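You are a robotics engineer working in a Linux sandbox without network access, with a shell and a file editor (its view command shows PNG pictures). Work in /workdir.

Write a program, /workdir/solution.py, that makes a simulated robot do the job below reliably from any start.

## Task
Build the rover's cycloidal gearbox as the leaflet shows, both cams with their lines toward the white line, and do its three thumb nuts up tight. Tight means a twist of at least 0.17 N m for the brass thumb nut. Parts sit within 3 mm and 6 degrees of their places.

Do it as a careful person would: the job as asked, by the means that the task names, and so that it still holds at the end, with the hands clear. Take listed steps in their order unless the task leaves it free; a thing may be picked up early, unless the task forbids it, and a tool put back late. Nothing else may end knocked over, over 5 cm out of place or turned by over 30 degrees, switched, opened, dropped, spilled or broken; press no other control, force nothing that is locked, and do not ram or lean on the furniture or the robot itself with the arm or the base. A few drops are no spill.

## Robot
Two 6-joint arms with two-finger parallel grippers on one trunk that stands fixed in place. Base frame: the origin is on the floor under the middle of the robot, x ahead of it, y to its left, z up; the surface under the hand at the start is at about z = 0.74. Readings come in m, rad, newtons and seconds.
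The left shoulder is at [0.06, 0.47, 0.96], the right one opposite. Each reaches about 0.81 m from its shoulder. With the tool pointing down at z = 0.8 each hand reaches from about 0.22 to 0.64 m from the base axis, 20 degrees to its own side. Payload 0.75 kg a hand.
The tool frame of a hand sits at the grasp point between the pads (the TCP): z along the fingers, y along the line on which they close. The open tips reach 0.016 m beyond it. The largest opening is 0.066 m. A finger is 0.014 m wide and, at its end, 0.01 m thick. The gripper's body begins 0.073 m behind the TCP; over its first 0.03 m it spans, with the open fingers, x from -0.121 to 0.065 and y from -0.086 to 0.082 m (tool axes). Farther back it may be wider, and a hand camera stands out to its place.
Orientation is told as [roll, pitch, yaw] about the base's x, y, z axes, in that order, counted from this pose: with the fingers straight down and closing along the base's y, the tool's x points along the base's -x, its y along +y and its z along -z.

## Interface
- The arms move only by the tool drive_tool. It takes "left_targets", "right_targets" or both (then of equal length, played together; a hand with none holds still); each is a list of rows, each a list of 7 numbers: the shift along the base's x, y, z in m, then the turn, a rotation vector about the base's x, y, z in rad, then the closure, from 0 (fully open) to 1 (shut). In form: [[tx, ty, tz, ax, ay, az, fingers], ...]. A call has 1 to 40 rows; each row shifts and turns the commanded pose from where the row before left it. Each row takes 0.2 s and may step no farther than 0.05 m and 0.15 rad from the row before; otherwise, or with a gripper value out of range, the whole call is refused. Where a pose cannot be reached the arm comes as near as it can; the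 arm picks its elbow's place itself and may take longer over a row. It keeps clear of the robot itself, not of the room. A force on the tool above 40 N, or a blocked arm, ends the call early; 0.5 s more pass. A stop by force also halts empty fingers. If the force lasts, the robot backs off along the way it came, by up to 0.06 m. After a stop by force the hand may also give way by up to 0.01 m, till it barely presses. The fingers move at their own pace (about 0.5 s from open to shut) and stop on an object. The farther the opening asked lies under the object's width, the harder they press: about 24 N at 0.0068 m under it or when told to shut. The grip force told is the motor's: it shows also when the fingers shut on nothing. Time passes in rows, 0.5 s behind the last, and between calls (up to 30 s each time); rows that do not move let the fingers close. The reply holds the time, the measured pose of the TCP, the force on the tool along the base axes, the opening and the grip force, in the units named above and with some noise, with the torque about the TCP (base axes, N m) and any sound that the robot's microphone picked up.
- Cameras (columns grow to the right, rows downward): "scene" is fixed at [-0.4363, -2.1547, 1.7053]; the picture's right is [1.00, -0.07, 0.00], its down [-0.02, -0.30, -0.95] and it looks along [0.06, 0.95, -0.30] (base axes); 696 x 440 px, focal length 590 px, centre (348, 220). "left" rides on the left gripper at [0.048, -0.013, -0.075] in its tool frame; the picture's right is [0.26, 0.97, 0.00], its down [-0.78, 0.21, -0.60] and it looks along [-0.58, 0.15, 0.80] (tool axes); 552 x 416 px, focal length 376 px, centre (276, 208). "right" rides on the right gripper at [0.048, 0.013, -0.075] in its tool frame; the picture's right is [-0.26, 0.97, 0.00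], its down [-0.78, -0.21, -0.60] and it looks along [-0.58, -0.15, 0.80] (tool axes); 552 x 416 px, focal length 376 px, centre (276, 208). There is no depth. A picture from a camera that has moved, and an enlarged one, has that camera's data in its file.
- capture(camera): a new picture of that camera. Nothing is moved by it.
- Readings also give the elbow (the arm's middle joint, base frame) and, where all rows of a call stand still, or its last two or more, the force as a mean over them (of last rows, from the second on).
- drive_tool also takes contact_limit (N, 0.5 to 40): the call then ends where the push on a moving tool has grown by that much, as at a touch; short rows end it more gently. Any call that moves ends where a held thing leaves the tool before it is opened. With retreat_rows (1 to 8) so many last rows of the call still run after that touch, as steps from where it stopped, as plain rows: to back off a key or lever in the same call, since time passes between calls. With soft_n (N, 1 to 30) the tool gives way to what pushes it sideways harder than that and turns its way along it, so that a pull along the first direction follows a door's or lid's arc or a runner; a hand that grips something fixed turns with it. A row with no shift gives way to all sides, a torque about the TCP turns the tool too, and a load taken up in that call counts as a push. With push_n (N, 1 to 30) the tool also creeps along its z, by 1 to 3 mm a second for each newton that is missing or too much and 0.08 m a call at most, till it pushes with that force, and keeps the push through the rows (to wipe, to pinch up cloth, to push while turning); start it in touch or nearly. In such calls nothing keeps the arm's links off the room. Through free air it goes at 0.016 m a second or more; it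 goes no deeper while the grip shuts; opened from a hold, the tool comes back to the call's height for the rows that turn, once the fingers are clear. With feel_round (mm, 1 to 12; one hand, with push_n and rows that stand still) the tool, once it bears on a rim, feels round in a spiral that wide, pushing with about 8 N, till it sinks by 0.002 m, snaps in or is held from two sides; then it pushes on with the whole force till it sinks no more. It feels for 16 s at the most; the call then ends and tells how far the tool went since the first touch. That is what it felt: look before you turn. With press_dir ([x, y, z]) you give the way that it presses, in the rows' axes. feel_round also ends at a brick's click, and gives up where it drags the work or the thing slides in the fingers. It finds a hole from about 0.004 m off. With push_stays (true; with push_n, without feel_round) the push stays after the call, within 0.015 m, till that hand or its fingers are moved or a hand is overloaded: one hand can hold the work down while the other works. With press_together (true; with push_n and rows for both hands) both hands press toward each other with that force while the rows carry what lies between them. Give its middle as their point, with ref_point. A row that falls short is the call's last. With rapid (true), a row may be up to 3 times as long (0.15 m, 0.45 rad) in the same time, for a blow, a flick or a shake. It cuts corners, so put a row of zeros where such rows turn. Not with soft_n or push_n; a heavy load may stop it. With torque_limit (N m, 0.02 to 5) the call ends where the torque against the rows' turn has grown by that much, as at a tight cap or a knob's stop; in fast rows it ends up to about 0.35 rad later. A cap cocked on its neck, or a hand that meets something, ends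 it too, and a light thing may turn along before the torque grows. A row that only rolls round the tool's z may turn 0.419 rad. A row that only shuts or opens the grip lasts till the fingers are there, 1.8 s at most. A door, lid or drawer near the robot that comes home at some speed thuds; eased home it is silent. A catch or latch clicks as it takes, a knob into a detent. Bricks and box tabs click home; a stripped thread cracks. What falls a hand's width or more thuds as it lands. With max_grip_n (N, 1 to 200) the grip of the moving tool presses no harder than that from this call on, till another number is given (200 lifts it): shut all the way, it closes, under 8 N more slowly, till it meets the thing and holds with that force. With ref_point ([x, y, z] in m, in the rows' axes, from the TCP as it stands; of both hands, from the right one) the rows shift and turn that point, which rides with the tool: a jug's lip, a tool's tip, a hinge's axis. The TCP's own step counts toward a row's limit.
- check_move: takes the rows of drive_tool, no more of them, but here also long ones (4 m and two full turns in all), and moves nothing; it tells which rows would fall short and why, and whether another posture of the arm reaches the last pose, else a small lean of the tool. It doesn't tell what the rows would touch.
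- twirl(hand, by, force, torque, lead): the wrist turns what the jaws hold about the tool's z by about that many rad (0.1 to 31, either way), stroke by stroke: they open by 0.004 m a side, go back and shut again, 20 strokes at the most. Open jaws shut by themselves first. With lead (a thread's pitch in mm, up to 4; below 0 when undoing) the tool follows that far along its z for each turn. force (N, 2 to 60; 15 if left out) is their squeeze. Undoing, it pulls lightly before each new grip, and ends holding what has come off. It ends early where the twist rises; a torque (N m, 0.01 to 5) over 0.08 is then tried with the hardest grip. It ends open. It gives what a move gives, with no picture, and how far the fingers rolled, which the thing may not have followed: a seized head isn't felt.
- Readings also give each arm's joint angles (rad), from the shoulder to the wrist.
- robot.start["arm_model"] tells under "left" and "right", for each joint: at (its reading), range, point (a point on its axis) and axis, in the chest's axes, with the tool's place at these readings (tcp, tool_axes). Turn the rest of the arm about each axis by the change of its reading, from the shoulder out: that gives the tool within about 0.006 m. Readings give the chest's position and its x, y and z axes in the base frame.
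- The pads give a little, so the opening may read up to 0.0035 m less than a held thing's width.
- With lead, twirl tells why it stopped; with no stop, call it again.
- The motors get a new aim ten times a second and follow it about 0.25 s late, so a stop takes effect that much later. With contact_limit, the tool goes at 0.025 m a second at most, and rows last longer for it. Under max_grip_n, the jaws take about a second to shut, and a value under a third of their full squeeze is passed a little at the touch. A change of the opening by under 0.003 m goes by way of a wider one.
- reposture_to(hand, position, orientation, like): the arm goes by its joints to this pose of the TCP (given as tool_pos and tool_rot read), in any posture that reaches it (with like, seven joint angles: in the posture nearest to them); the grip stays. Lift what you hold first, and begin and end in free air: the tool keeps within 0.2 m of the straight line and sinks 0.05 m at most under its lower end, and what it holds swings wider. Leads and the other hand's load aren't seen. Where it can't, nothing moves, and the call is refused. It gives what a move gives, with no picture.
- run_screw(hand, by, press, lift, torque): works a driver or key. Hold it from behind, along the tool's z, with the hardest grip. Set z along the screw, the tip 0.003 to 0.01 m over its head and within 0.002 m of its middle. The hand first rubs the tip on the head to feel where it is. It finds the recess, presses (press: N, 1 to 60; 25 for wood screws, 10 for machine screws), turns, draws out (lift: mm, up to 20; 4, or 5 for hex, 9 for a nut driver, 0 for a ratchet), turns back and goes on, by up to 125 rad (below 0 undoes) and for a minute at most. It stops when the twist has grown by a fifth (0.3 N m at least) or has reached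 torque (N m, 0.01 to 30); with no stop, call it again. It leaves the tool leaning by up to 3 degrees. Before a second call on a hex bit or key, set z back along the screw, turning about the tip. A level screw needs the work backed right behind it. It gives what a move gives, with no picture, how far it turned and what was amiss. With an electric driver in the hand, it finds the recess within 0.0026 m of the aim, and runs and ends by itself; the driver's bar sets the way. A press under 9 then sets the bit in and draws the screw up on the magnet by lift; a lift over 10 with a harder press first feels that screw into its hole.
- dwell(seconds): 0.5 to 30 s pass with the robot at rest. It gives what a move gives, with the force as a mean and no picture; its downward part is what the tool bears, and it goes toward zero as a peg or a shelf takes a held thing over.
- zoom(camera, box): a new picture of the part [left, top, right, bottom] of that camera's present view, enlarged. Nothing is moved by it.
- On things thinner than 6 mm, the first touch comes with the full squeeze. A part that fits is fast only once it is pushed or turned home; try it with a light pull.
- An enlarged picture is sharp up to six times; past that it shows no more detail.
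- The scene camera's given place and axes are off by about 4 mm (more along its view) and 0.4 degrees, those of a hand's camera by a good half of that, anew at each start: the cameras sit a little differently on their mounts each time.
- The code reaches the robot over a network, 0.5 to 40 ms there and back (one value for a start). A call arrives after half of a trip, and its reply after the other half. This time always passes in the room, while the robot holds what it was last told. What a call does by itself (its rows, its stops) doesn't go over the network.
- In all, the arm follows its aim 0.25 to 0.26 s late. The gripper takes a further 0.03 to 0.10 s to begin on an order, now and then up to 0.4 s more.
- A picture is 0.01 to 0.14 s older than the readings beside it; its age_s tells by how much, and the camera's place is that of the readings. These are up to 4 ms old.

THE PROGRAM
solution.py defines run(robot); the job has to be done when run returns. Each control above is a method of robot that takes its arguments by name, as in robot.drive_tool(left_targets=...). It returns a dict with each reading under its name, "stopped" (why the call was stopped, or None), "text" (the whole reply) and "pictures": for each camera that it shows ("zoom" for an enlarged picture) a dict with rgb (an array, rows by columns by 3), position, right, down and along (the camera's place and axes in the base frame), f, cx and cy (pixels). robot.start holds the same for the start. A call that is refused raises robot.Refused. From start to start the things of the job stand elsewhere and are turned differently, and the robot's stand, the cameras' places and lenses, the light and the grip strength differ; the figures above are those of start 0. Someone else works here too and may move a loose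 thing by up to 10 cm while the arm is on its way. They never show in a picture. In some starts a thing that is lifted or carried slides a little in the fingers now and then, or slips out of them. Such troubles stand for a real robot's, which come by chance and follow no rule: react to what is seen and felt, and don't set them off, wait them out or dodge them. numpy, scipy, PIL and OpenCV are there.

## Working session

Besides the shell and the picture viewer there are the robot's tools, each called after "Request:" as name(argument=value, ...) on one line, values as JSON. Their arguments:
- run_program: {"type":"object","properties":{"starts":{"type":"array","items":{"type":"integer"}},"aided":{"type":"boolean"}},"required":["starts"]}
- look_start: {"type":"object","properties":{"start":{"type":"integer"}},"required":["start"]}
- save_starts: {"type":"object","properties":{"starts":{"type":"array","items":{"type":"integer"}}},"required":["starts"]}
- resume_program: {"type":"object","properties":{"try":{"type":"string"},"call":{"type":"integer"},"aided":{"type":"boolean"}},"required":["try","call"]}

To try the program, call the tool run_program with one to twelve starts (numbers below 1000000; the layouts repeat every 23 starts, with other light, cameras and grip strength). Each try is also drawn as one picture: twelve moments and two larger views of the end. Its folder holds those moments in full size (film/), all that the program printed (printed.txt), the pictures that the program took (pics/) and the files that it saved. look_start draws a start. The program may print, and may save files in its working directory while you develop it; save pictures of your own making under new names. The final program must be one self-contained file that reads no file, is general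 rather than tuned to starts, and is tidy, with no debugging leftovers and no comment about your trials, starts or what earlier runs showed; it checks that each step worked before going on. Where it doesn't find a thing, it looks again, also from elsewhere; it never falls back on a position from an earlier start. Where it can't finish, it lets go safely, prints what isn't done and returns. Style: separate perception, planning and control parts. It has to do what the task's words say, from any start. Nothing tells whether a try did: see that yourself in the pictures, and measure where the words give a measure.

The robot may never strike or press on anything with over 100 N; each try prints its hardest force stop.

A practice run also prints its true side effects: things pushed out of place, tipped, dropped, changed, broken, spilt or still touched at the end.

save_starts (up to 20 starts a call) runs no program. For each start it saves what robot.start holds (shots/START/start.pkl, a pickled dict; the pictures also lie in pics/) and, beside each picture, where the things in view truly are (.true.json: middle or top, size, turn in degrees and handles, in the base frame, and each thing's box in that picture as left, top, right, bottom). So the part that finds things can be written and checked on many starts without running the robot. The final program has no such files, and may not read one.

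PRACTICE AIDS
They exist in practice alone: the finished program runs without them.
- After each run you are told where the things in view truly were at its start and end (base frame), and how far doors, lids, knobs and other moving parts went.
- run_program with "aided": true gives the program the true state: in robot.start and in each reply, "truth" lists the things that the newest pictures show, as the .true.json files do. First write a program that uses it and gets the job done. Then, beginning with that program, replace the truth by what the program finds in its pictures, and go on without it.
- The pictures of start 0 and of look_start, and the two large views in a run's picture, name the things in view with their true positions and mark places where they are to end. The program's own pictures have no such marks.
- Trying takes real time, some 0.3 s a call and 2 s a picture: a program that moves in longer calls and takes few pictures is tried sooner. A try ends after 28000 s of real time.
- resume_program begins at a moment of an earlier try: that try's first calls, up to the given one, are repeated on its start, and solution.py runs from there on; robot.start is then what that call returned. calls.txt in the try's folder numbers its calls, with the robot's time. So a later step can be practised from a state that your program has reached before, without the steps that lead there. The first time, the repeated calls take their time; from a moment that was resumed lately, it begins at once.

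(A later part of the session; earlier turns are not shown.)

```bash
cd /workdir; cat src/00* src/10* src/20* src/22* src/24*
```

```text
"""Builds the cycloidal gearbox with two soft-jointed arms and their hand cameras.

Lengths are in mm and angles in rad, except at the robot's interface. A pose is a 4 x 4 matrix.
The file has five parts: geometry, shapes, perception, planning and control.
"""
import itertools
from dataclasses import dataclass

import cv2
import numpy as np
from scipy import ndimage

cv2.setNumThreads(1)

TABLE_Z = 740.0
UP = np.array([0.0, 0.0, 1.0])
TURN = 2 * np.pi
DEG = np.pi / 180


class Trouble(Exception):
    """A step did not work out; its text says what was seen or felt."""


class Stopped(Trouble):
    """The robot ended a move early."""


# ======================================================================================
# Geometry
# ======================================================================================

def rot(vector):
    return cv2.Rodrigues(np.asarray(vector, float))[0]


def rotvec(matrix):
    return cv2.Rodrigues(np.ascontiguousarray(matrix[:3, :3]))[0].ravel()


def pose_of(position=(0, 0, 0), matrix=None, yaw=0.0):
    pose = np.eye(4)
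    pose[:3, :3] = rot(UP * yaw) if matrix is None else matrix
    pose[:3, 3] = position
    return pose


def inverse(pose):
    return pose_of(-pose[:3, :3].T @ pose[:3, 3], pose[:3, :3].T)


def apply(pose, points):
    return np.asarray(points, float) @ pose[:3, :3].T + pose[:3, 3]


def nudged(pose, step):
    """The pose shifted by step[:3] and turned about its own origin by step[3:], in the outer axes."""
    return pose_of(pose[:3, 3] + step[:3], rot(step[3:]) @ pose[:3, :3])


def shifted(pose, shift):
    return pose_of(pose[:3, 3] + shift, pose[:3, :3])


def difference(pose, start):
    """The step that nudges start into pose."""
    return np.r_[pose[:3, 3] - start[:3, 3], rotvec(pose[:3, :3] @ start[:3, :3].T)]


def yaw_of(pose):
    return np.arctan2(pose[1, 0] - pose[0, 1], pose[0, 0] + pose[1, 1])


def lean_of(pose):
    return np.arccos(np.clip(pose[2, 2], -1, 1))


def wrap(angle, period=TURN):
    return (angle + period / 2) % period - period / 2


def polar(radius, angle):
    return np.stack([radius * np.cos(angle), radius * np.sin(angle)], -1)


def length(vector):
    return np.sqrt(dot(vector, vector))


def dot(a, b):
    return np.einsum("...i,...i", a, b)


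# ======================================================================================
# Shapes: what the parts look like and the room that they take
# ======================================================================================

class Shape:
    """A part's edges, and its body as a lower and an upper height over a grid. z is its axis."""

    def __init__(self, radius, cell=0.2):
        self.radius, self.cell = radius, cell
        ticks = np.arange(-radius - 1, radius + 1 + cell / 2, cell, dtype=np.float32)
        self.corner = ticks[0]
        self.x, self.y = np.meshgrid(ticks, ticks, indexing="ij")
        self.r = np.hypot(self.x, self.y)
        self.low, self.high = np.full_like(self.r, np.inf), np.full_like(self.r, -np.inf)
        self.points, self.tangents, self.weights = np.zeros((0, 3)), np.zeros((0, 3)), np.zeros(0)
        self.barrels = []
        self.bottom, self.top = np.inf, -np.inf
        self.levels = None

    def solid(self, mask, low, high):
        self.low = np.where(mask, np.minimum(self.low, low), self.low)
        self.high = np.where(mask, np.maximum(self.high, high), self.high)
        self.bottom, self.top = float(self.low.min()), float(self.high.max())

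    def within(self, outline):
        mask = np.zeros(self.r.shape, np.uint8)
        cv2.fillPoly(mask, [np.round((outline[:, ::-1] - self.corner) / self.cell * 16).astype(np.int32)], 1, shift=4)
        return ndimage.binary_erosion(mask)

    def line(self, start, end, weight=1.0, step=0.7):
        start, end = np.array(start, float), np.array(end, float)
        count = max(2, int(length(end - start) / step))
        share = (np.arange(count) + 0.5) / count
        self._edge(start + share[:, None] * (end - start), np.tile(end - start, (count, 1)), weight)

    def polygon(self, corners, z, weight=1.0, step=0.7):
        for a, b in zip(corners, np.roll(corners, -1, 0)):
            self.line((*a, z), (*b, z), weight, step)

    def curve(self, outline, z, weight=1.0, keep=slice(None)):
        points = np.c_[outline, np.full(len(outline), z)]
        self._edge(points[keep], (np.roll(points, -1, 0) - np.roll(points, 1, 0))[keep], weight)

    def circle(self, radius, z, at=(0, 0), weight=1.0, step=0.8):
        self.curve(ring(radius, at, step), z, weight)

    def barrel(self, radius, low, high, at=(0, 0), weight=1.0):
        """An upright cylinder, whose two side outlines depend on where it is seen from."""
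        self.barrels.append((np.array(at, float), radius, np.arange(low + 0.5, high, 0.8), weight))

    def _edge(self, points, tangents, weight):
        self.points = np.vstack([self.points, points])
        self.tangents = np.vstack([self.tangents, tangents / length(tangents)[:, None]])
        self.weights = np.r_[self.weights, np.full(len(points), weight)]

    def edges_from(self, eye):
        """Points, tangents and weights of all edges, for an eye in the part's frame."""
        points, tangents, weights = [self.points], [self.tangents], [self.weights]
        for at, radius, heights, weight in self.barrels:
            way = eye[:2] - at
            if length(way) > 1.5 * radius:
                for side in (-1, 1):
                    xy = at + polar(radius, np.arctan2(way[1], way[0]) + side * np.arccos(radius / length(way)))
                    points.append(np.c_[np.tile(xy, (len(heights), 1)), heights])
                    tangents.append(np.tile(UP, (len(heights), 1)))
                    weights.append(np.full(len(heights), weight))
        return np.vstack(points), np.vstack(tangents), np.concatenate(weights)

    def contains(self, points):
        i, j = (np.clip(((points[..., k] - self.corner) / self.cell + 0.5).astype(int), 0, len(self.r) - 1) for k in (0, 1))
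        return (points[..., 2] > self.low[i, j] + 0.05) & (points[..., 2] < self.high[i, j] - 0.05)

    def room(self, points):
        """How far the points are from the body and all that is under it; a gap from above counts threefold."""
        if self.levels is None:
            self.levels = [(top, ndimage.distance_transform_edt(self.high < top) * self.cell)
                           for top in np.unique(self.high[self.high > -np.inf])]
        inside = np.clip(points[..., :2], self.corner, -self.corner - self.cell)
        i, j = np.moveaxis(((inside - self.corner) / self.cell + 0.5).astype(int), -1, 0)
        beyond = np.maximum(length(points[..., :2]) - length(inside), 0)
        return np.min([np.hypot(aside[i, j] + beyond, 3 * np.maximum(points[..., 2] - top, 0)) for top, aside in self.levels], 0)

    def hides(self, points, eye):
        """Which of the points the body hides from the eye; all are in the part's frame."""
        rays = eye - points
        rays /= length(rays)[:, None]
        to_middle = UP * (self.bottom + self.top) / 2 - points
        along = (to_middle * rays).sum(1)
        half = np.sqrt(np.maximum(self.radius ** 2 + (self.top - self.bottom) ** 2 / 4 - length(to_middle) ** 2 + along ** 2, 0))
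        rise = np.where(abs(rays[:, 2]) < 1e-6, 1e-6, rays[:, 2])
        planes = np.sort((np.array([[self.bottom], [self.top]]) - points[:, 2]) / rise, 0)
        near = np.maximum(np.maximum(along - half, planes[0]), 0.6)
        far = np.minimum(along + half, planes[1])
        hidden, test = np.zeros(len(points), bool), far > near
        if test.any():
            steps = near[test, None] + (far - near)[test, None] * np.linspace(0, 1, 48) ** 1.5
            hidden[test] = self.contains(points[test, None] + steps[..., None] * rays[test, None]).any(1)
        return hidden


def ring(radius, at=(0, 0), step=0.8):
    return at + polar(radius, np.linspace(0, TURN, max(12, int(TURN * radius / step)), endpoint=False))


PLATE_Z = TABLE_Z + 56.0
ECCENTRIC = 2.5
LAYER = 8.0
PINS = polar(38.0, np.arange(7) * TURN / 7)
STUDS = polar(60.0, 30 * DEG + np.arange(3) * TURN / 3)
DRIVE_HOLES = polar(20.0, np.arange(6) * TURN / 6)
SHOULDER_Z, STUD_TOP = 22.4, 43.9
TIP_X, TIP_Z = 3.6, 15.6


def d_outline(radius, flat, x=0.0):
    outline = ring(radius, step=0.5)
    return np.c_[np.minimum(outline[:, 0], flat) + x, outline[:, 1]]


def bar(x0, x1, half):
    return np.array([[x0, -half], [x1, -half], [x1, half], [x0, half]])


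def housing_shape():
    """The plate with its shaft, pins and studs. The origin is the shaft's foot; x runs along the white line."""
    shape = Shape(70, 0.25)
    shape.solid(shape.r < 68.6, -7.4, 0)
    shape.circle(68.95, -0.6)
    shape.circle(68.95, -7.4, weight=0.6)
    shape.polygon(bar(5.9, 28.0, 1.05), 0.1, weight=2)
    for at in PINS:
        shape.solid(np.hypot(shape.x - at[0], shape.y - at[1]) < 2.8, 0, 20.6)
        shape.barrel(3, 0, 19.8, at)
        shape.circle(3, 0, at, 0.7)
        shape.circle(3, 19.9, at)
    for at in STUDS:
        distance = np.hypot(shape.x - at[0], shape.y - at[1])
        shape.solid(distance < 5.8, 0, SHOULDER_Z - 0.4)
        shape.solid(distance < 2.75, 0, STUD_TOP - 0.4)
        shape.barrel(6, 0, SHOULDER_Z - 0.5, at)
        shape.circle(6, 0, at, 0.7)
        shape.circle(6, SHOULDER_Z - 0.5, at)
        shape.barrel(2.92, SHOULDER_Z, STUD_TOP - 1, at)
        shape.circle(2.05, STUD_TOP, at, 0.6)
    shaft = d_outline(4, 2.55)
    shape.solid(shape.within(shaft), 0, 15.2)
    shape.curve(shaft, 0, 0.7)
    shape.curve(shaft, 15.15)
    shape.barrel(4, 0, 15, weight=0.5)
    return shape


def stand_shape():
    """The foot and the motor under the housing's plate, in the housing's frame."""
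    shape = Shape(130, 1.0)
    shape.solid((abs(shape.x) < 88) & (abs(shape.y) < 83), -56, -46)
    shape.solid((shape.x > 0) & (shape.x < 120) & (abs(shape.y - 30) < 21), -50, -12)
    return shape


def cam_shape(hole_x, line_from):
    shape, hole = Shape(8.7, 0.1), d_outline(4.3, 2.82, hole_x)
    shape.solid((shape.r < 8.5) & ~ndimage.binary_dilation(shape.within(hole), iterations=3), 0, LAYER)
    shape.circle(8.6, LAYER, step=0.5)
    shape.circle(8.6, 0, step=0.5)
    shape.barrel(8.6, 0, LAYER)
    shape.curve(hole, LAYER)
    shape.polygon(bar(line_from, 8.15, 0.8), LAYER + 0.1, step=0.5)
    return shape


def bearing_shape():
    shape = Shape(12.7, 0.1)
    shape.solid((shape.r < 12.45) & (shape.r > 9.0), 0.8, LAYER - 0.85)
    shape.solid((shape.r < 11.7) & (shape.r > 9.8), 0, LAYER)
    for radius, z, weight in ((12.55, 7.15, 0.6), (12.55, 0.7, 0.6), (10.0, 8, 1), (11.45, 8, 1), (8.87, 7.2, 0.6), (8.87, 0.8, 0.6)):
        shape.circle(radius, z, weight=weight, step=0.6)
    shape.barrel(12.55, 0.8, 7.2)
    return shape


def disc_shape(valley):
    """A six-lobed cycloid with a valley at this angle; the drive holes begin on x."""
    t = np.linspace(0, TURN, 264, endpoint=False)
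    path, normal = 38 * np.exp(1j * t) - ECCENTRIC * np.exp(7j * t), 38 * np.exp(1j * t) - 7 * ECCENTRIC * np.exp(7j * t)
    rim = (path - 8.4 * normal / abs(normal)) * np.exp(1j * valley)
    shape, outline = Shape(32.2, 0.15), np.c_[rim.real, rim.imag]
    body = shape.within(outline) & (shape.r > 13.0)
    for z in (0, LAYER):
        shape.curve(outline, z)
        shape.circle(12.85, z)
        for at in DRIVE_HOLES:
            shape.circle(5.4, z, at, 1 if z else 0.5)
            body &= np.hypot(shape.x - at[0], shape.y - at[1]) > 5.55
    shape.solid(body, 0, LAYER)
    return shape


def roller_shape():
    shape = Shape(8.1, 0.1)
    shape.solid((shape.r < 7.9) & (shape.r > 3.4), 1.4, 20.5)
    shape.solid((shape.r < 6.4) & (shape.r > 4.4), 0, 22)
    for radius, z, weight in ((8, 20.5, 1), (8, 1.4, 1), (6.5, 22, 0.6), (4.3, 22, 0.6), (3.3, 21, 1.3)):
        shape.circle(radius, z, weight=weight, step=0.5)
    shape.barrel(8, 1.5, 20.5)
    return shape


def hub_shape():
    shape, hexagon = Shape(25.7, 0.15), polar(10.9, np.arange(6) * TURN / 6)
    shape.solid(shape.r < 25.35, 14.9, 18.7)
    shape.solid(shape.r < 12.7, 14.9, 28.7)
    shape.solid(shape.within(hexagon), 14.9, 45.6)
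    for radius, z, weight in ((25.5, 14.9, 1), (25.5, 18.75, 1), (24.85, 19.4, 0.5), (12.85, 19.4, 0.6), (12.85, 28.7, 0.7)):
        shape.circle(radius, z, weight=weight)
    shape.barrel(12.85, 19.4, 28.7)
    shape.polygon(hexagon * 0.955, 46, 2)
    for corner in hexagon:
        shape.line((*corner, 31), (*corner, 45))
    for at in DRIVE_HOLES:
        shape.solid(np.hypot(shape.x - at[0], shape.y - at[1]) < 2.35, 0.3, 15)
        shape.barrel(2.5, 1.5, 15, at, 1.5)
    return shape


def cover_shape():
    """Two rings and three arms; the first arm lies along x."""
    shape = Shape(69.2, 0.25)
    body = (shape.r < 46.9) & (shape.r > 34.3) | (shape.r < 23.4)
    for angle in np.arange(3) * TURN / 3:
        turn = rot(UP * angle)[:2, :2]
        u, v = (turn[0, k] * shape.x + turn[1, k] * shape.y for k in (0, 1))
        body = (body | (np.hypot(u - np.clip(u, 0, 60), v) < 8.8)) & (np.hypot(u - 60, v) > 3.7)
        for z in (0, LAYER):
            shape.circle(3.5, z, turn @ [60, 0], 1.5 if z else 0.5)
            shape.curve((polar(9, np.linspace(-1.5, 1.5, 34)) + [60, 0]) @ turn.T, z, keep=slice(1, -1))
            for side, (start, end) in itertools.product((-9, 9), ((23, 32), (47.5, 59))):
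                shape.line((*turn @ [start, side], z), (*turn @ [end, side], z))
            for radius, gap in ((47.15, 0.21), (34.05, 0.29), (23.6, 0.42)):
                shape.curve(polar(radius, angle + np.linspace(gap, TURN / 3 - gap, int(radius * 2))), z, keep=slice(1, -1))
    shape.circle(14.6, 0)
    shape.circle(14.6, LAYER)
    shape.solid(body & (shape.r > 14.85), 0, LAYER)
    return shape


def nut_shape():
    shape = Shape(12.5, 0.1)
    shape.solid((shape.r < 11.8) & (shape.r > 3.45), 5.5, 15)
    shape.solid((shape.r < 11.2) & (shape.r > 3.45), 5.5, 16)
    shape.solid((shape.r < 6.5) & (shape.r > 3.45), 0, 16)
    shape.circle(11.3, 16, step=0.5)
    shape.circle(3.3, 16, weight=1.5, step=0.4)
    shape.circle(12.1, 5.5, weight=0.4)
    shape.barrel(12.2, 6.5, 15, weight=0.5)
    return shape


def finger_corners(opening, side, depth):
    """The corners of one wedge-shaped finger in the tool frame, from its tip back by depth."""
    return np.array([[x, side * (opening / 2 + y), TIP_Z - d] for d in (0, depth)
                     for x in (TIP_X - 5 - 0.348 * d, TIP_X + 5 + 0.198 * d) for y in (0.05 + 0.094 * d, 1.7 + 0.442 * d)])


def finger_outline(opening, eye):
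    """The edges of both fingers' ends that stand against the background."""
    shape = Shape(1)
    shape.solid(shape.r < 0.3, -0.1, 0.1)
    for side in (-1, 1):
        corners = finger_corners(opening, side, 22)
        rays = corners - eye
        hull = cv2.convexHull((rays[:, :2] / rays[:, 2:]).astype(np.float32), returnPoints=False).ravel()
        for a, b in zip(hull, np.roll(hull, -1)):
            if min(a, b) < 4:
                shape.line(corners[a], corners[b], 2 if max(a, b) < 4 else 1)
    return shape


def plate_outline():
    shape = Shape(1)
    shape.solid(shape.r < 0.3, -0.1, 0.1)
    shape.circle(68.95, -0.6)
    return shape


HOUSING, STAND, PLATE = housing_shape(), stand_shape(), plate_outline()


@dataclass(eq=False)
class Kind:
    """A kind of part. It looks the same when turned by period (0 if round)."""
    name: str
    count: int
    shape: Shape
    period: float
    face: float         # the height of the face that it is found by
    rings: tuple        # the radii of that face's round edges
    tint: tuple         # that face's log red over green, blue over green and green, all over the table's
    tint_spread: tuple

    def __post_init__(self):
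        flat = ndimage.binary_erosion(abs(self.shape.high - self.face) < 0.8, iterations=int(0.6 / self.shape.cell))
        spots = np.c_[self.shape.x[flat], self.shape.y[flat], self.shape.high[flat]]
        self.face_points = spots[np.linspace(0, len(spots) - 1, 150).astype(int)]


GOLD_CAM = Kind("gold cam", 1, cam_shape(-ECCENTRIC, 0.7), TURN, 8, (8.6,), (0.24, -0.6, -0.35), (0.2, 0.42, 0.75))
RED_CAM = Kind("red cam", 1, cam_shape(ECCENTRIC, 5.8), TURN, 8, (8.6,), (1.25, 0.06, -1.3), (0.7, 0.25, 0.8))
BEARING = Kind("ball bearing", 2, bearing_shape(), 0, 8, (8.9, 12.4), (0.04, -0.04, -0.42), (0.14, 0.14, 0.6))
ORANGE_DISC = Kind("orange disc", 1, disc_shape(0.0), TURN / 6, 8, (12.85, 31), (0.52, -1.0, -0.25), (0.33, 0.6, 0.45))
BLUE_DISC = Kind("blue disc", 1, disc_shape(TURN / 12), TURN / 6, 8, (12.85, 31), (-0.52, 0.52, -0.43), (0.35, 0.3, 0.45))
ROLLER = Kind("roller", 7, roller_shape(), 0, 22, (3.4, 7.7), (0, 0, 0.35), (0.1, 0.1, 0.27))
HUB = Kind("output hub", 1, hub_shape(), TURN / 6, 18.7, (25.3,), (0.01, 0.01, -0.05), (0.12, 0.13, 0.7))
COVER = Kind("cover", 1, cover_shape(), TURN / 3, 8, (14.6, 23.6, 34, 47.1), (-0.78, -0.24, -0.07), (0.48, 0.22, 0.45))
NUT = Kind("thumb nut", 3, nut_shape(), 0, 16, (3.3, 11.5), (0.26, -0.72, -0.15), (0.22, 0.42, 0.7))
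KINDS = (GOLD_CAM, RED_CAM, BEARING, ORANGE_DISC, BLUE_DISC, ROLLER, HUB, COVER, NUT)


@dataclass(eq=False)
class Seat:
    """Where a part belongs in the housing's frame.

    Coming down, it meets what it fits on at the height mouth. The last stretch, thread, has to be screwed."""
    kind: Kind
    pose: np.ndarray
    mouth: float
    thread: float


@dataclass(eq=False)
class Part:
    kind: Kind
    pose: np.ndarray
    score: float = 0.0
    seat: Seat = None
    staged: bool = False    # whether it has been set down once already for a better grip
    turned: float = 0.0     # how far the fingers have turned it on its thread
```

```bash
cd /workdir; cat src/30* src/32* src/34*
```

```text
# ======================================================================================
# Perception: fitting a shape's edges to pictures
# ======================================================================================

class Picture:
    """A picture with its lens data; free marks the pixels that no finger covers."""

    def __init__(self, data):
        self.rgb = np.ascontiguousarray(data["rgb"])
        self.f = float(data["f"])
        self.centre = np.array([data["cx"], data["cy"]], float) - 0.5
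        self.smooth = cv2.GaussianBlur(self.rgb.astype(np.float32), (0, 0), 0.8)
        self.size = np.array(self.rgb.shape[1::-1])
        self.free = np.ones(self.rgb.shape[:2], bool)
        dx, dy = (cv2.Sobel(self.smooth, cv2.CV_32F, *order, scale=1 / 8) for order in ((1, 0), (0, 1)))
        self.slopes = np.array([dot(dx, dx), dot(dx, dy), dot(dy, dy)])
        self.grain = 0.6 + 2.0 * float(np.percentile(length(dx[::3, ::3]), 35))
        self.maps = {}

    def mask_fingers(self, opening, mount, margin):
        covered = np.zeros(self.free.shape, np.uint8)
        for side in (-1, 1):
            corners = self.project(apply(inverse(mount), finger_corners(opening, side, 76)))
            cv2.fillConvexPoly(covered, cv2.convexHull(np.round(corners).astype(np.int32)), 1)
        self.free = cv2.distanceTransform(1 - covered, cv2.DIST_L2, 3) > margin

    def project(self, points):
        return points[..., :2] / np.maximum(points[..., 2:], 1.0) * self.f + self.centre

    def rays(self, pixels):
        flat = (np.asarray(pixels, float) - self.centre) / self.f
        return np.concatenate([flat, np.ones_like(flat[..., :1])], -1)

    def shows(self, pixels, margin=3):
        inside = ((pixels > margin) & (pixels < self.size - 1 - margin)).all(-1)
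        whole = np.clip(np.round(pixels), 0, self.size - 1).astype(int)
        return inside & self.free[whole[..., 1], whole[..., 0]]

    def colours(self, pixels):
        grid = np.asarray(pixels, np.float32)
        flat = cv2.remap(self.smooth, grid.reshape(-1, grid.shape[-2], 2), None, cv2.INTER_LINEAR, borderMode=cv2.BORDER_REPLICATE)
        return flat.reshape(grid.shape[:-1] + (3,))

    def edge_maps(self, blur):
        """For eight directions of an edge's normal, how clearly such an edge shows at each pixel."""
        if blur not in self.maps:
            cos, sin = polar(1, np.arange(8) * np.pi / 8).T.astype(np.float32)
            across = np.sqrt(abs(np.tensordot(np.c_[cos * cos, 2 * cos * sin, sin * sin], self.slopes, 1)))
            clear = np.maximum(across - np.roll(across, 4, 0), 0)
            self.maps = {blur: np.array([cv2.GaussianBlur(each / (each + 2 * self.grain), (0, 0), blur) * self.free for each in clear])}
        return self.maps[blur]


@dataclass
class Fit:
    pose: np.ndarray
    information: np.ndarray     # what the pictures alone tell, as an inverse covariance of a nudge
    score: float                # the share of the edges in view that were found
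    count: int                  # how many edge points were in view


class Trace:
    """The edge points of a shape that one picture can show."""

    def __init__(self, shape, pose, picture, camera, others=(), most=4000):
        self.picture, self.to_camera = picture, inverse(camera)
        eye = apply(inverse(pose), camera[:3, 3])
        self.points, self.tangents, self.weights = shape.edges_from(eye)
        self.index = np.arange(len(self.points))
        pixels, _, depth = self.at(pose)
        stride = np.maximum(1, np.round(2.5 * depth / (0.8 * picture.f)))
        self.keep(picture.shows(pixels) & (depth > 20) & (self.index % stride == 0))
        self.keep(slice(None, None, 1 + len(self.points) // most))
        self.keep(~shape.hides(self.points, eye))
        for other, place in others:
            points, viewer = apply(inverse(place) @ pose, self.points), apply(inverse(place), camera[:3, 3])
            hidden = other.hides(points, viewer)
            for side in (inverse(place) @ camera)[:3, :2].T:
                hidden |= other.hides(points + 0.5 * side, viewer) | other.hides(points - 0.5 * side, viewer)
            self.keep(~hidden)

    def keep(self, which):
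        self.points, self.tangents, self.weights, self.index = (
            a[which] for a in (self.points, self.tangents, self.weights, self.index))

    def at(self, pose):
        """Pixels, unit normals and depths of the points."""
        seen = self.to_camera @ pose
        points = apply(seen, self.points)
        pixels = self.picture.project(points)
        way = self.picture.project(points + 0.05 * self.tangents @ seen[:3, :3].T) - pixels
        return pixels, way[:, ::-1] * [1, -1] / np.maximum(length(way), 1e-9)[:, None], points[:, 2]

    def match(self, pose, width):
        """Finds for each point the likeliest edge along its normal, some width pixels from it at most."""
        pixels, self.normals, _ = self.at(pose)
        offsets = np.arange(-np.ceil(2 * width) - 1.5, np.ceil(2 * width) + 2, 0.5)
        profile = self.picture.colours(pixels[:, None] + offsets[:, None] * self.normals[:, None])
        slope, offsets = length(profile[:, 2:] - profile[:, :-2]), offsets[1:-1]
        middle = slope[:, 1:-1]
        clear = middle / (middle + 2 * self.picture.grain)
        merit = ((middle >= slope[:, :-2]) & (middle > slope[:, 2:])) * clear * np.exp(-0.5 * (offsets[1:-1] / width) ** 2)
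        rows, best = np.arange(len(pixels)), merit.argmax(1)
        before, peak, after = (slope[rows, best + k] for k in range(3))
        fine = np.clip(0.5 * (before - after) / np.minimum(before - 2 * peak + after, -1e-6), -0.5, 0.5)
        self.found = pixels + (offsets[best + 1] + 0.5 * fine)[:, None] * self.normals
        self.clear = np.clip((peak / self.picture.grain - 0.8) / 1.5, 0, 1) * (merit[rows, best] > 0)

    def linearise(self, pose):
        """Each point's distance in pixels to its edge, and how a nudge of the pose moves the point."""
        arms = self.points @ pose[:3, :3].T
        points = apply(self.to_camera, arms + pose[:3, 3])
        gaps = ((self.found - self.picture.project(points)) * self.normals).sum(1)
        pull = np.c_[self.normals, -(self.normals * points[:, :2]).sum(1) / points[:, 2]] * self.picture.f / points[:, 2:]
        pull = pull @ self.to_camera[:3, :3]
        return gaps, np.c_[pull, np.cross(arms, pull)]


def spread(shift, height=None, lean=DEG, yaw=DEG):
    """The inverse covariance of a nudge, from standard deviations."""
    return np.diag(1 / np.array([shift, shift, shift if height is None else height, lean, lean, yaw], float) ** 2)


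def fit_shape(shape, pose, views, prior, others=(), widths=(3, 2, 1.3, 1), expected=None):
    """Refines a pose on (picture, camera pose) views. The prior holds it to the expected pose."""
    expected = pose if expected is None else expected
    information, found, total, count = np.zeros((6, 6)), 0.0, 0.0, 0
    for number, width in enumerate(widths):
        if number in (0, len(widths) - 2):
            traces = [Trace(shape, pose, picture, camera, others) for picture, camera in views]
            traces = [trace for trace in traces if len(trace.points) > 5]
        if not traces:
            return Fit(pose, np.zeros((6, 6)), 0.0, 0)
        for trace in traces:
            trace.match(pose, width)
        for _ in range(3):
            information, pull, found, total, count = np.zeros((6, 6)), np.zeros(6), 0.0, 0.0, 0
            for trace in traces:
                gaps, rates = trace.linearise(pose)
                weights = trace.weights * trace.clear / (1 + (gaps / (0.6 * width)) ** 2) ** 2
                weights *= 4 / (1 + weights.sum() / 100)
                information += rates.T @ (rates * weights[:, None])
                pull += rates.T @ (gaps * weights)
                found += (trace.weights * trace.clear * (abs(gaps) < 1.1)).sum()
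                total, count = total + trace.weights.sum(), count + len(gaps)
            pose = nudged(pose, np.linalg.solve(information + prior, pull - prior @ difference(pose, expected)))
    return Fit(pose, information, found / total, count)


def about_z(angles):
    return np.outer(angles, UP)


def leans(step, count):
    ticks = np.arange(-count, count + 1)
    return np.array([(x * step, y * step, 0) for x in ticks for y in ticks if np.hypot(x, y) < count + 0.5])


def search_shape(shape, pose, view, reach, turns=((0.0, 0.0, 0.0),), others=(), level=True):
    """The pose, shifted by up to reach and turned by one of the rotation vectors, whose edges show best.

    It shifts level with the table, or else across the line of sight."""
    picture, camera = view
    scale = picture.f / length(pose[:3, 3] - camera[:3, 3])
    step = max(1, int(reach * scale / 24))
    maps = picture.edge_maps(0.6 + 0.6 * step)
    ticks = np.arange(-int(reach * scale / step), int(reach * scale / step) + 1) * step
    shifts = np.array([s for s in itertools.product(ticks, ticks) if np.hypot(*s) <= ticks[-1] + 0.5])
    best = (-1.0, pose, np.zeros(2))
    for turn in np.asarray(turns, float):
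        turned = pose @ pose_of(matrix=rot(turn))
        trace = Trace(shape, turned, picture, camera, others, most=600)
        if len(trace.points) > 5:
            pixels, normals, _ = trace.at(turned)
            bins = np.round(np.arctan2(normals[:, 1], normals[:, 0]) / np.pi * 8).astype(int) % 8
            where = np.clip(np.round(pixels).astype(int)[None] + shifts[:, None], 0, picture.size - 1)
            scores = maps[bins, where[..., 1], where[..., 0]] @ trace.weights / (trace.weights.sum() + 5)
            scores *= 1 - 0.15 * (length(shifts) / max(ticks[-1], 1)) ** 2
            if scores.max() > best[0]:
                best = (scores.max(), turned, shifts[scores.argmax()])
    score, pose, shift = best
    anchor = apply(pose, UP * max(shape.top, 0) * 0.7)
    local = apply(inverse(camera), anchor)
    ray = camera[:3, :3] @ picture.rays(picture.project(local) + shift)
    depth = (anchor[2] - camera[2, 3]) / ray[2] if level else local[2]
    return shifted(pose, camera[:3, 3] + ray * depth - anchor), score


# ======================================================================================
# Perception: finding things
# ======================================================================================

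class TopView:
    """The edges that a view shows, laid out on a level plane."""

    def __init__(self, view, z, cell, reach=520.0):
        picture, camera = view
        self.z, self.cell = z, cell
        rim = [(u, v) for u in np.linspace(0, picture.size[0], 9) for v in np.linspace(0, picture.size[1], 9)]
        rays = picture.rays(rim) @ camera[:3, :3].T
        depths = np.minimum((z - camera[2, 3]) / np.minimum(rays[:, 2], -1e-3), reach / length(rays))
        spots = camera[:2, 3] + rays[:, :2] * depths[:, None]
        self.corner = spots.min(0)
        x, y = np.meshgrid(*(np.arange(a, b + 4 * cell, cell) for a, b in zip(self.corner, spots.max(0))))
        points = apply(inverse(camera), np.dstack([x, y, np.full_like(x, z)]))
        pixels = picture.project(points)
        self.seen = (picture.shows(pixels) & (points[..., 2] > 20) & (length(points) < reach)).astype(np.float32)
        colours = cv2.GaussianBlur(picture.colours(pixels), (0, 0), 0.6)
        dx, dy = (cv2.Sobel(colours, cv2.CV_32F, *order, scale=1 / 8) for order in ((1, 0), (0, 1)))
        doubled = np.dstack([(dx * dx - dy * dy).sum(2), 2 * (dx * dy).sum(2)])
        strength = np.sqrt(length(doubled)) + 1e-6
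        self.edges = doubled * (self.seen / strength / (strength + 2 * picture.grain))[..., None]

    def rings(self, radii, least, most=12):
        """Scores and places of the spots round which concentric edges of these radii show best."""
        half = int(max(radii) / self.cell) + 3
        x, y = np.meshgrid(*[np.arange(-half, half + 1, dtype=np.float32)] * 2)
        weight = sum(np.exp(-0.5 * ((np.hypot(x, y) - r / self.cell) / 0.7) ** 2) / np.sqrt(r) for r in radii)
        weight, angle = weight / weight.sum(), 2 * np.arctan2(y, x)
        total, seen = (sum(cv2.filter2D(layer, -1, kernel, borderType=cv2.BORDER_CONSTANT) for layer, kernel in pairs) for pairs in (
            ((self.edges[..., 0], weight * np.cos(angle)), (self.edges[..., 1], weight * np.sin(angle))), ((self.seen, weight),)))
        scores = total / np.maximum(seen, 0.75)
        rows, columns = np.nonzero((scores > least) & (scores == ndimage.maximum_filter(scores, int(9 / self.cell) | 1)))
        peaks = [(scores[r, c], self.corner + self.cell * np.array([c, r])) for r, c in zip(rows, columns)]
        return sorted(peaks, key=lambda peak: -peak[0])[:most]


def colours_on(view, pose, points):
    """The colours at points of a thing, and which of them the picture shows."""
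    picture, camera = view
    pixels = picture.project(apply(inverse(camera) @ pose, points))
    return picture.colours(pixels), picture.shows(pixels)


def white_line_yaw(view, pose):
    yaws = np.arange(0, TURN, DEG)
    strips = [[apply(pose_of(yaw=yaw), [(x, y, 0) for x in range(8, 28)]) for yaw in yaws] for y in (-3, 0, 3)]
    left, middle, right = (colours_on(view, pose, strip)[0].sum(2) for strip in strips)
    return yaws[np.percentile(middle - np.maximum(left, right), 30, axis=1).argmax()]


def find_housing(view):
    """The housing's fit in a view whose camera pose may be some degrees off, or None."""
    for _, xy in TopView(view, PLATE_Z, 2.5).rings([69], 0.1, 2):
        pose = fit_shape(PLATE, pose_of((*xy, PLATE_Z)), [view], spread(30, 30, 0.3 * DEG, 0.01), widths=(8, 6, 4, 3, 2)).pose
        pose = pose @ pose_of(yaw=white_line_yaw(view, pose))
        for turns in (leans(2 * DEG, 4), about_z(np.arange(-4, 5) * 1.5 * DEG), leans(DEG, 1)):
            pose = search_shape(HOUSING, pose, view, 5, turns, level=False)[0]
        fit = fit_shape(HOUSING, pose, [view], spread(30, 30, 5 * DEG, 5 * DEG), widths=(3, 3, 2, 2, 1.3, 1))
        if fit.score > 0.66 and fit.count > 300:
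            return fit
    return None


def track_housing(view, pose, roughly):
    """The housing's fit near the pose where it is expected, or None."""
    pose = search_shape(HOUSING, pose, view, 25 if roughly else 8, about_z(np.arange(-2, 3) * 2 * DEG if roughly else [0.0]), level=False)[0]
    fit = fit_shape(HOUSING, pose, [view], spread(10, 10, 2 * DEG, 2 * DEG), widths=(4, 3, 2, 2, 1.3, 1))
    return fit if fit.score > 0.66 else None


def find_fingers(picture, opening, mount):
    """The fit of the tool frame to the fingers in a picture, told in the tool frame that the mount gives."""
    shape = finger_outline(opening, mount[:3, 3])
    picture.free[:] = True
    pose = search_shape(shape, np.eye(4), (picture, mount), 7, level=False)[0]
    return fit_shape(shape, pose, [(picture, mount)], spread(5, 5, DEG, DEG), widths=(6, 4, 3, 2, 1.3, 1))


ON_TABLE = spread(10, 0.7, 0.3 * DEG, 20 * DEG)
NEAR_TABLE = spread(10, 0.12, 0.3 * DEG, 20 * DEG)


def has_tint(kind, pose, view):
    """Whether the part's face has its kind's colour, measured against the table round it."""
    around = ring(kind.shape.radius + 9, step=3)
    face, shown = colours_on(view, pose, kind.face_points)
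    table, table_shown = colours_on(view, pose, np.c_[around, np.zeros(len(around))])
    if shown.sum() < 20 or table_shown.sum() < 5:
        return False
    red, green, blue = np.log((np.median(face[shown], 0) + 12) / (np.median(table[table_shown], 0) + 12))
    return (abs(np.array([red - green, blue - green, green]) - kind.tint) < kind.tint_spread).all()


def merit(fit):
    return fit.score * fit.count / (fit.count + 15)


def fit_on_table(kind, pose, view, others, reach, any_yaw=True, prior=ON_TABLE):
    """The fit of a part that stands on the table within reach of a pose."""
    steps = int(kind.period * kind.shape.radius / (2.5 if kind.period < TURN else 1.2)) if any_yaw else 0
    turns = about_z(np.linspace(0, kind.period, steps, endpoint=False) if steps else [0.0])
    pose = search_shape(kind.shape, pose, view, reach, turns, others)[0]
    return fit_shape(kind.shape, pose, [view], prior, others, widths=(2, 1.5, 1.2, 1))


def turned_about(pose, point, turn):
    return pose_of(point, rot(turn)) @ shifted(pose, -point)


def yaw_trials(kind):
    """Small turns about a part's axis that are worth a separate try."""
    return np.array([0, -1, 1, -2, 2]) * {0: 0, TURN: 6 * DEG}.get(kind.period, 2.5 * DEG) if kind.period else [0.0]


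def fit_near_table(kind, pose, view, others, reach):
    """The fit of a part on the table from close by; beyond a reach of some mm, it may be turned any way."""
    first = fit_on_table(kind, pose, view, others, reach, reach > 5, NEAR_TABLE)
    starts = [first.pose @ pose_of(yaw=yaw) for yaw in yaw_trials(kind)] if first.score < 0.9 else []
    return max([first] + [fit_shape(kind.shape, start, [view], NEAR_TABLE, others) for start in starts], key=merit)


def fit_held(kind, held, view):
    """The fit of a part in the fingers, where it may have slid. The camera's pose and the result are in the tool frame."""
    kept = fit_shape(kind.shape, held, [view], spread(0.3, 0.3, 0.5 * DEG, 0.5 * DEG))
    if kept.score > 0.92:
        return kept
    best = fit_slid(kind, held, view, [held])
    if best.score < 0.65:
        starts = [shifted(held, (x, 0, z)) for x in (-8, 0, 8) for z in (-5, 0, 6) if x or z]
        best = max(best, fit_slid(kind, held, view, starts), key=merit)
    return best if merit(best) > merit(kept) + 0.04 else kept


def fit_slid(kind, held, view, starts):
    """The best fit of a held part that has swung about the pads or turned about its axis from one of some poses."""
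    pads, lever = UP * 10, np.eye(6)
    lever[:3, 3:] = np.cross(np.eye(3), pads - held[:3, 3]).T
    loose = lever.T @ np.diag(np.array([2, 0.4, 1.2, 0.7 * DEG, 2.5 * DEG, 3 * DEG]) ** -2.0) @ lever
    trials = [turned_about(start, pads, [0, pitch * DEG, 0]) for start in starts for pitch in (0, -4, 4, -9, 9, -15, 15, -22, 22, -30, 30)]
    trials += [start @ pose_of(yaw=yaw) for start in starts for yaw in yaw_trials(kind)[1:]]
    found = sorted([(*search_shape(kind.shape, trial, view, 5, level=False), trial) for trial in trials], key=lambda each: -each[1])
    fits = [fit_shape(kind.shape, pose, [view], loose, expected=trial) for pose, _, trial in found[:3 + len(starts)]]
    fits += [fit_shape(kind.shape, start, [view], loose, widths=(7, 5, 3, 2, 1.3, 1)) for start in starts]
    return max(fits, key=lambda fit: merit(fit) - 0.3 * length(difference(fit.pose, held)[3:]))


def fit_at_seat(kind, seat, views, others):
    """The fit of a part that is centred on its seat, but may stand too high, lean or be turned."""
    def best_of(starts):
        prior = spread(0.4, 1.5, 2 * DEG, 10 * DEG)
        return max((fit_shape(kind.shape, start, views, prior, others, (4, 3, 2, 1.3, 1)) for start in starts), key=merit)

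    heights = [height for height in (0, 2.5, 5, 8, 12, 16, 21) if height < 2.7 * kind.shape.top]
    best = best_of([shifted(seat, UP * height) for height in heights] + [seat @ pose_of(yaw=yaw) for yaw in yaw_trials(kind)[1:]])
    if best.score < 0.65:
        tilts = [np.r_[polar(lean, way), 0] for lean in (4 * DEG, 9 * DEG) for way in np.arange(6) * TURN / 6]
        leaning = best_of([nudged(seat, np.r_[UP * (0.7 * kind.shape.radius * length(tilt) + more), tilt]) for tilt in tilts for more in (0, 5)])
        best = leaning if merit(leaning) > merit(best) + 0.08 else best
    return best


def spot_parts(view, kinds, housing):
    """The parts of these kinds that one view seems to show on the table."""
    tops, found = {face: TopView(view, TABLE_Z + face, 1.0, 480) for face in {kind.face for kind in kinds}}, []
    for kind in kinds:
        for _, xy in tops[kind.face].rings(kind.rings, 0.12, 10):
            pose = pose_of((*xy, TABLE_Z))
            if in_work_area(pose, housing) and not hidden_by_housing(pose, view, housing) and has_tint(kind, pose, view):
                fit = fit_on_table(kind, pose, view, (), 3)
                if fit.score > 0.45 and has_tint(kind, fit.pose, view):
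                    found.append(Part(kind, fit.pose, fit.score))
    return found


def in_work_area(pose, housing):
    x, y = pose[:2, 3] - housing[:2, 3]
    return -215 < x < 300 and abs(y) < 595 and STAND.room(apply(inverse(housing), pose[:3, 3])) > 0.5


def hidden_by_housing(pose, view, housing):
    shares = np.linspace(0, 1, 60)[:, None]
    sight = apply(inverse(housing), pose[:3, 3] + UP * 8 + shares * (view[1][:3, 3] - pose[:3, 3]))
    return ((length(sight[:, :2]) < 68) & (sight[:, 2] < 0)).any()


def merge_sightings(sightings, known):
    """The parts that sightings from several views agree on best, as far as the known parts leave room for them."""
    groups = []
    for part in sorted(sightings, key=lambda part: -part.score):
        group = next((g for g in groups if g[0].kind is part.kind and length(g[0].pose[:2, 3] - part.pose[:2, 3]) < 12), None)
        groups.append([part]) if group is None else group.append(part)
    parts = list(known)
    for group in sorted(groups, key=lambda g: -g[0].score - 0.3 * sum(max(part.score - 0.62, 0) for part in g[1:4])):
        best = group[0]
        wanted = sum(part.kind is best.kind for part in parts) < best.kind.count
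        overlaps = any(length(part.pose[:2, 3] - best.pose[:2, 3]) < part.kind.shape.radius * 0.7 + best.kind.shape.radius * 0.7 + 8 for part in parts)
        if wanted and not overlaps and best.score > 0.6:
            best.pose[:2, 3] = np.median([part.pose[:2, 3] for part in group[:4]], 0)
            parts.append(Part(best.kind, pose_of((*best.pose[:2, 3], TABLE_Z), yaw=yaw_of(best.pose)), best.score))
    return parts
```

```bash
cd /workdir; cat src/36* src/40* src/42*
```

```text
# ======================================================================================
# Perception: where the hands and their cameras truly are
# ======================================================================================

class Calibration:
    """Finds the arms' joint offsets, the cameras' mounts and the housing's place from sightings.

    The unknowns are six offsets and a nudge of the mount for each arm, then the housing's x, y and yaw."""

    def __init__(self, arms):
        self.arms, self.sightings = list(arms), []
        self.values = np.zeros(27)
        self.prior = 1 / np.r_[np.tile([0.02, 0.025, 0.025, 0.06, 0.06, 0.06, 2.5, 2.5, 2.5, 0.006, 0.006, 0.006], 2), 1e4, 1e4, 1e2] ** 2
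        self.housing = None

    def add_fingers(self, arm, fit):
        self._add(arm, None, inverse(arm.mount) @ fit.pose, fit, spread(0.1, lean=0.003, yaw=0.003))

    def add_housing(self, arm, camera, fit):
        if self.housing is None:
            self.values[24:] = (*fit.pose[:2, 3], yaw_of(fit.pose))
        self._add(arm, arm.joints, inverse(camera) @ fit.pose, fit, spread(0.3, lean=0.003, yaw=0.002))

    def _add(self, arm, joints, seen, fit, floor):
        information = np.linalg.inv(np.linalg.inv(fit.information + 1e-9 * floor) + np.linalg.inv(floor))
        self.sightings.append((arm, joints, seen, information))
        for _ in range(3):
            normal, pull = np.diag(self.prior), -self.prior * self.values
            for sighting in self.sightings:
                miss, rates = self._miss(*sighting[:3])
                weight = sighting[3] / (1 + miss @ sighting[3] @ miss / 30)
                normal, pull = normal + rates.T @ weight @ rates, pull - rates.T @ weight @ miss
            self.values += np.linalg.solve(normal, pull)
        for number, each in enumerate(self.arms):
            each.offsets, each.mount = self.values[12 * number:][:6].copy(), nudged(each.given_mount, self.values[12 * number + 6:][:6])
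        if any(sighting[1] is not None for sighting in self.sightings):
            self.housing = pose_of((*self.values[24:26], PLATE_Z), yaw=self.values[26])

    def _miss(self, arm, joints, seen):
        """How far a sighting lies from where the unknowns put it, and how they change that."""
        first, rates = 12 * self.arms.index(arm), np.zeros((6, 27))
        tool, jacobian, true = np.eye(4), np.zeros((6, 6)), np.eye(4)
        if joints is not None:
            tool, jacobian = arm.linkage.forward(joints + self.values[first:first + 6])
            true = pose_of((*self.values[24:26], PLATE_Z), yaw=self.values[26])
            rates[[0, 1, 5], [24, 25, 26]] = -1
        camera = tool @ nudged(arm.given_mount, self.values[first + 6:first + 12])
        pose = camera @ seen
        for columns, twists, origin in ((first, jacobian, tool), (first + 6, np.kron(np.eye(2), tool[:3, :3]), camera)):
            rates[:, columns:columns + 6] = twists
            rates[:3, columns:columns + 6] += np.cross(twists[3:].T, pose[:3, 3] - origin[:3, 3]).T
        return difference(pose, true), rates


# ======================================================================================
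# Planning: an arm's reach
# ======================================================================================

FINGERS_DOWN = np.diag([-1.0, 1.0, -1.0])
MOVING_JOINTS = [0, 1, 3, 4, 5, 6]
WAIST, SHOULDER, ELBOW, FOREARM, WRIST, ROLL = range(6)
MAX_OPENING = 66.0
MAX_STRETCH = 592.0


def hand_turn(heading, tilt, roll=0.0):
    """The tool's axes with its tip tilted toward a heading; without roll, the camera is on the low side."""
    return rot(UP * heading) @ rot([0, -tilt, 0]) @ rot(UP * roll) @ FINGERS_DOWN


class Linkage:
    """The arm's kinematics, from the model that the robot tells."""

    def __init__(self, model, chest):
        self.rest = np.array(model["at"])[MOVING_JOINTS]
        self.limits = np.array(model["range"])[MOVING_JOINTS]
        self.points = apply(chest, np.array(model["point"])[MOVING_JOINTS] * 1000)
        axes = np.array(model["axis"])[MOVING_JOINTS] @ chest[:3, :3].T
        self.axes = axes / length(axes)[:, None]
        self.tool = chest @ pose_of(np.array(model["tcp"]) * 1000, rot(rotvec(np.array(model["tool_axes"], float).T)))
        self.shoulder, self.roll_sense = self.points[SHOULDER], np.sign(self.axes[ROLL] @ self.tool[:3, 2])
        self.hand_length = length(self.tool[:3, 3] - self.points[WRIST])

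    def forward(self, joints):
        """The tool's pose and its Jacobian."""
        turn, shift, axes, points = np.eye(3), np.zeros(3), np.empty((6, 3)), np.empty((6, 3))
        for k in range(6):
            axes[k], points[k] = turn @ self.axes[k], turn @ self.points[k] + shift
            turn = turn @ rot(self.axes[k] * (joints[k] - self.rest[k]))
            shift = points[k] - turn @ self.points[k]
        pose = pose_of(shift, turn) @ self.tool
        return pose, np.vstack([np.cross(axes, pose[:3, 3] - points).T, axes.T])

    def solve(self, pose, joints):
        """The joint angles for a pose, found from the given ones on; None where there are none."""
        joints, scale = np.array(joints, float), np.array([1, 1, 1, 200, 200, 200.0])
        for _ in range(30):
            reached, jacobian = self.forward(joints)
            miss, jacobian = difference(pose, reached) * scale, jacobian * scale[:, None]
            if abs(miss).max() < 0.005:
                return joints
            step = np.linalg.solve(jacobian.T @ jacobian + 0.5 * np.eye(6), jacobian.T @ miss)
            joints += step * min(1, 0.4 / abs(step).max())
        return None

    def posture(self, pose, stretch=MAX_STRETCH):
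        """Joint angles for a pose with the elbow up, well clear of limits and singular postures; else None."""
        if not 200 < self.stretch(pose) < stretch:
            return None
        joints = np.array([self.rest[WAIST], 0.4, 1.4, 0, 1.2, 0])
        joints[WAIST] += np.sign(self.axes[WAIST, 2]) * wrap(self.bearing(self.wrist(pose)) - self.bearing(self.points[WRIST]))
        joints[ROLL] = self.roll_sense * yaw_of(inverse(self.forward(joints)[0]) @ pose)
        joints = self.solve(pose, joints)
        if joints is None:
            return None
        joints[ROLL] = wrap(joints[ROLL])
        within = (joints > self.limits[:, 0] + 0.17) & (joints < self.limits[:, 1] - 0.17)
        return joints if within.all() and joints[WRIST] > 0.35 and abs(joints[FOREARM]) < 1.2 else None

    def strain(self, poses, reach=MAX_STRETCH):
        """How awkward each of many poses is for the arm; infinite where it cannot take the pose."""
        wrist = self.wrist(poses) - self.shoulder
        stretch, flat = length(wrist), length(wrist[..., :2])
        upper, fore = length(self.points[ELBOW] - self.shoulder), length(self.points[WRIST] - self.points[ELBOW])
        pitch = np.arctan2(wrist[..., 2], flat) - np.arccos(np.clip((stretch ** 2 + fore ** 2 - upper ** 2) / (2 * stretch * fore), -1, 1))
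        out = wrist * [1, 1, 0] / flat[..., None]
        forearm = out * np.cos(pitch)[..., None] + UP * np.sin(pitch)[..., None]
        hinge = np.cross(forearm, poses[..., :3, 2])
        bend = np.arctan2(length(hinge), dot(forearm, poses[..., :3, 2]))
        twist, roll = (np.arccos(np.clip(dot(hinge, axis) / length(hinge), -1, 1)) for axis in (np.cross(UP, out), poses[..., :3, 1]))
        possible = (stretch < reach) & (stretch > 230) & (flat > 150) & (bend > 0.45) & (bend < 1.95) & (twist < 1.1) & (roll < 2.8)
        straight = (np.maximum(stretch - 550, 0) / 60) ** 2 + (np.maximum(stretch - 578, 0) / 14) ** 2
        return np.where(possible, straight + 0.4 * twist ** 2 + 0.3 * (roll / 2.8) ** 4, np.inf)

    def wrist(self, pose):
        return pose[..., :3, 3] - self.hand_length * pose[..., :3, 2]

    def stretch(self, pose):
        return length(self.wrist(pose) - self.shoulder)

    def bearing(self, point):
        return np.arctan2(point[1] - self.shoulder[1], point[0] - self.shoulder[0])

    def sag(self, joints):
        """How far gravity bends each joint from its command."""
        pose, jacobian = self.forward(joints)
        return -3.6e-5 * (jacobian[2] + np.cross(jacobian[3:].T, -110 * pose[:3, 2])[:, 2])


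# ======================================================================================
# Planning: the room that the hand has
# ======================================================================================

DECK_X, DECK_Z = 179.0, 836.0
PAD_HALF, FINGER_END = 7.0, 16.0


def outline_points(corners, step):
    return np.vstack([np.linspace(a, b, int(length(b - a) / step) + 1, endpoint=False) for a, b in zip(corners, np.roll(corners, -1, 0))])


def hand_points():
    """Points on the shut hand, how far each moves with the opening, and the gap that each should keep."""
    groups = []
    for side in (-1, 1):
        groups.append((np.array([(x, side * 5, FINGER_END) for x in (-3.5, 0, 3.5)]), side / 2, 1.2))
        for depth in (0, 3, 6, 9, 12, 16, 20, 24, 29, 34, 40, 47, 55, 65, 75, 85):
            x0, x1, thick = (-PAD_HALF, PAD_HALF, 10) if depth < 34 else (min(-15, -0.33 * depth), max(15, 0.28 * depth), max(25, 0.45 * depth))
            corners = np.c_[bar(x0, x1, thick / 2) + (0, side * thick / 2), np.full(4, FINGER_END - depth)]
            groups.append((outline_points(corners, max(3.6, depth / 9)), side / 2, max(1.2, depth / 16)))
    for x0, x1, half, z0, z1 in ((-19, 19, 77, -73, -98), (19, 62, 26, -70, -98), (-121, -40, 28, -90, -135), (-35, 35, 30, -115, -135)):
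        groups += [(outline_points(np.c_[bar(x0, x1, half), np.full(4, z)], 9), 0, 6) for z in np.linspace(z0, z1, 3)]
    groups += [(np.c_[ring(42, step=18), np.full(14, z)], 0, 8) for z in range(-150, -240, -25)]
    return tuple(np.concatenate([np.broadcast_to(group[k], group[0].shape[:None if k == 0 else 1]) for group in groups]) for k in range(3))


HAND_POINTS, HAND_SPREAD, HAND_GAPS = hand_points()


class Bench:
    """What is known to stand on the table. Until the housing is found, it is sought straight ahead."""

    def __init__(self):
        self.housing, self.parts = pose_of((450, 0, PLATE_Z)), []

    def bodies(self, without=None):
        return [(HOUSING, self.housing)] + [(part.kind.shape, part.pose) for part in self.parts if part is not without]

    def loose(self, kind):
        return [part for part in self.parts if part.kind is kind and part.seat is None]

    def lacks(self, kind):
        return sum(part.kind is kind for part in self.parts) < kind.count

    def part_at(self, seat):
        return next((part for part in self.parts if part.seat is seat), None)

    def neighbours(self, part):
        return [other for other in self.parts if other is not part and other.seat is None and
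                length(other.pose[:2, 3] - part.pose[:2, 3]) < other.kind.shape.radius + part.kind.shape.radius + 45]

    def room(self, tools, openings, without=None, reach=0.0, slack=0.0):
        """For each tool pose, the least share that the hand keeps of the gaps it should keep, beyond some slack.

        The leaflet leans back from a line behind the housing, and stands behind x = reach at least."""
        openings = np.broadcast_to(openings, len(tools))
        return np.concatenate([self._room(tools[k:k + 50], openings[k:k + 50], without, reach, slack) for k in range(0, len(tools), 50)])

    def _room(self, tools, openings, without, reach, slack):
        local = HAND_POINTS + np.multiply.outer(openings, np.outer(HAND_SPREAD, [0, 1, 0]))
        points = local @ tools[:, :3, :3].transpose(0, 2, 1) + tools[:, None, :3, 3] - np.outer((HAND_GAPS - 1.2) / 3, UP)
        height = points[..., 2] - TABLE_Z
        gaps = np.minimum(3 * height, 0.88 * (max(self.housing[0, 3] + 178, reach) + 0.53 * height - points[..., 0]))
        gaps = np.minimum(gaps, np.maximum(points[..., 0] - DECK_X, points[..., 2] - DECK_Z))
        for shape, pose in [(STAND, self.housing), *self.bodies(without)]:
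            near = points[..., 2] < pose[2, 3] + shape.top + 8
            near[near] = length(points[near][:, :2] - pose[:2, 3]) < shape.radius + 20
            gaps[near] = np.minimum(gaps[near], shape.room(apply(inverse(pose), points[near])))
        return ((gaps - slack) / HAND_GAPS).min(1)

    def free_spots(self, part):
        """Places on the table where the part could stand well clear of all else."""
        radius = part.kind.shape.radius
        spots = self.housing[:2, 3] + list(itertools.product(range(-165, 130, 30), range(-330, 331, 30)))
        x, y = (spots - self.housing[:2, 3]).T
        clear = (x > radius - 190) & (x < 150 - radius)
        clear &= STAND.room(apply(inverse(self.housing), np.c_[spots, np.full(len(spots), TABLE_Z)])) > radius + 22
        for other in self.parts:
            if other is not part:
                clear &= length(spots - other.pose[:2, 3]) > radius + other.kind.shape.radius + 22
        return spots[clear]
```

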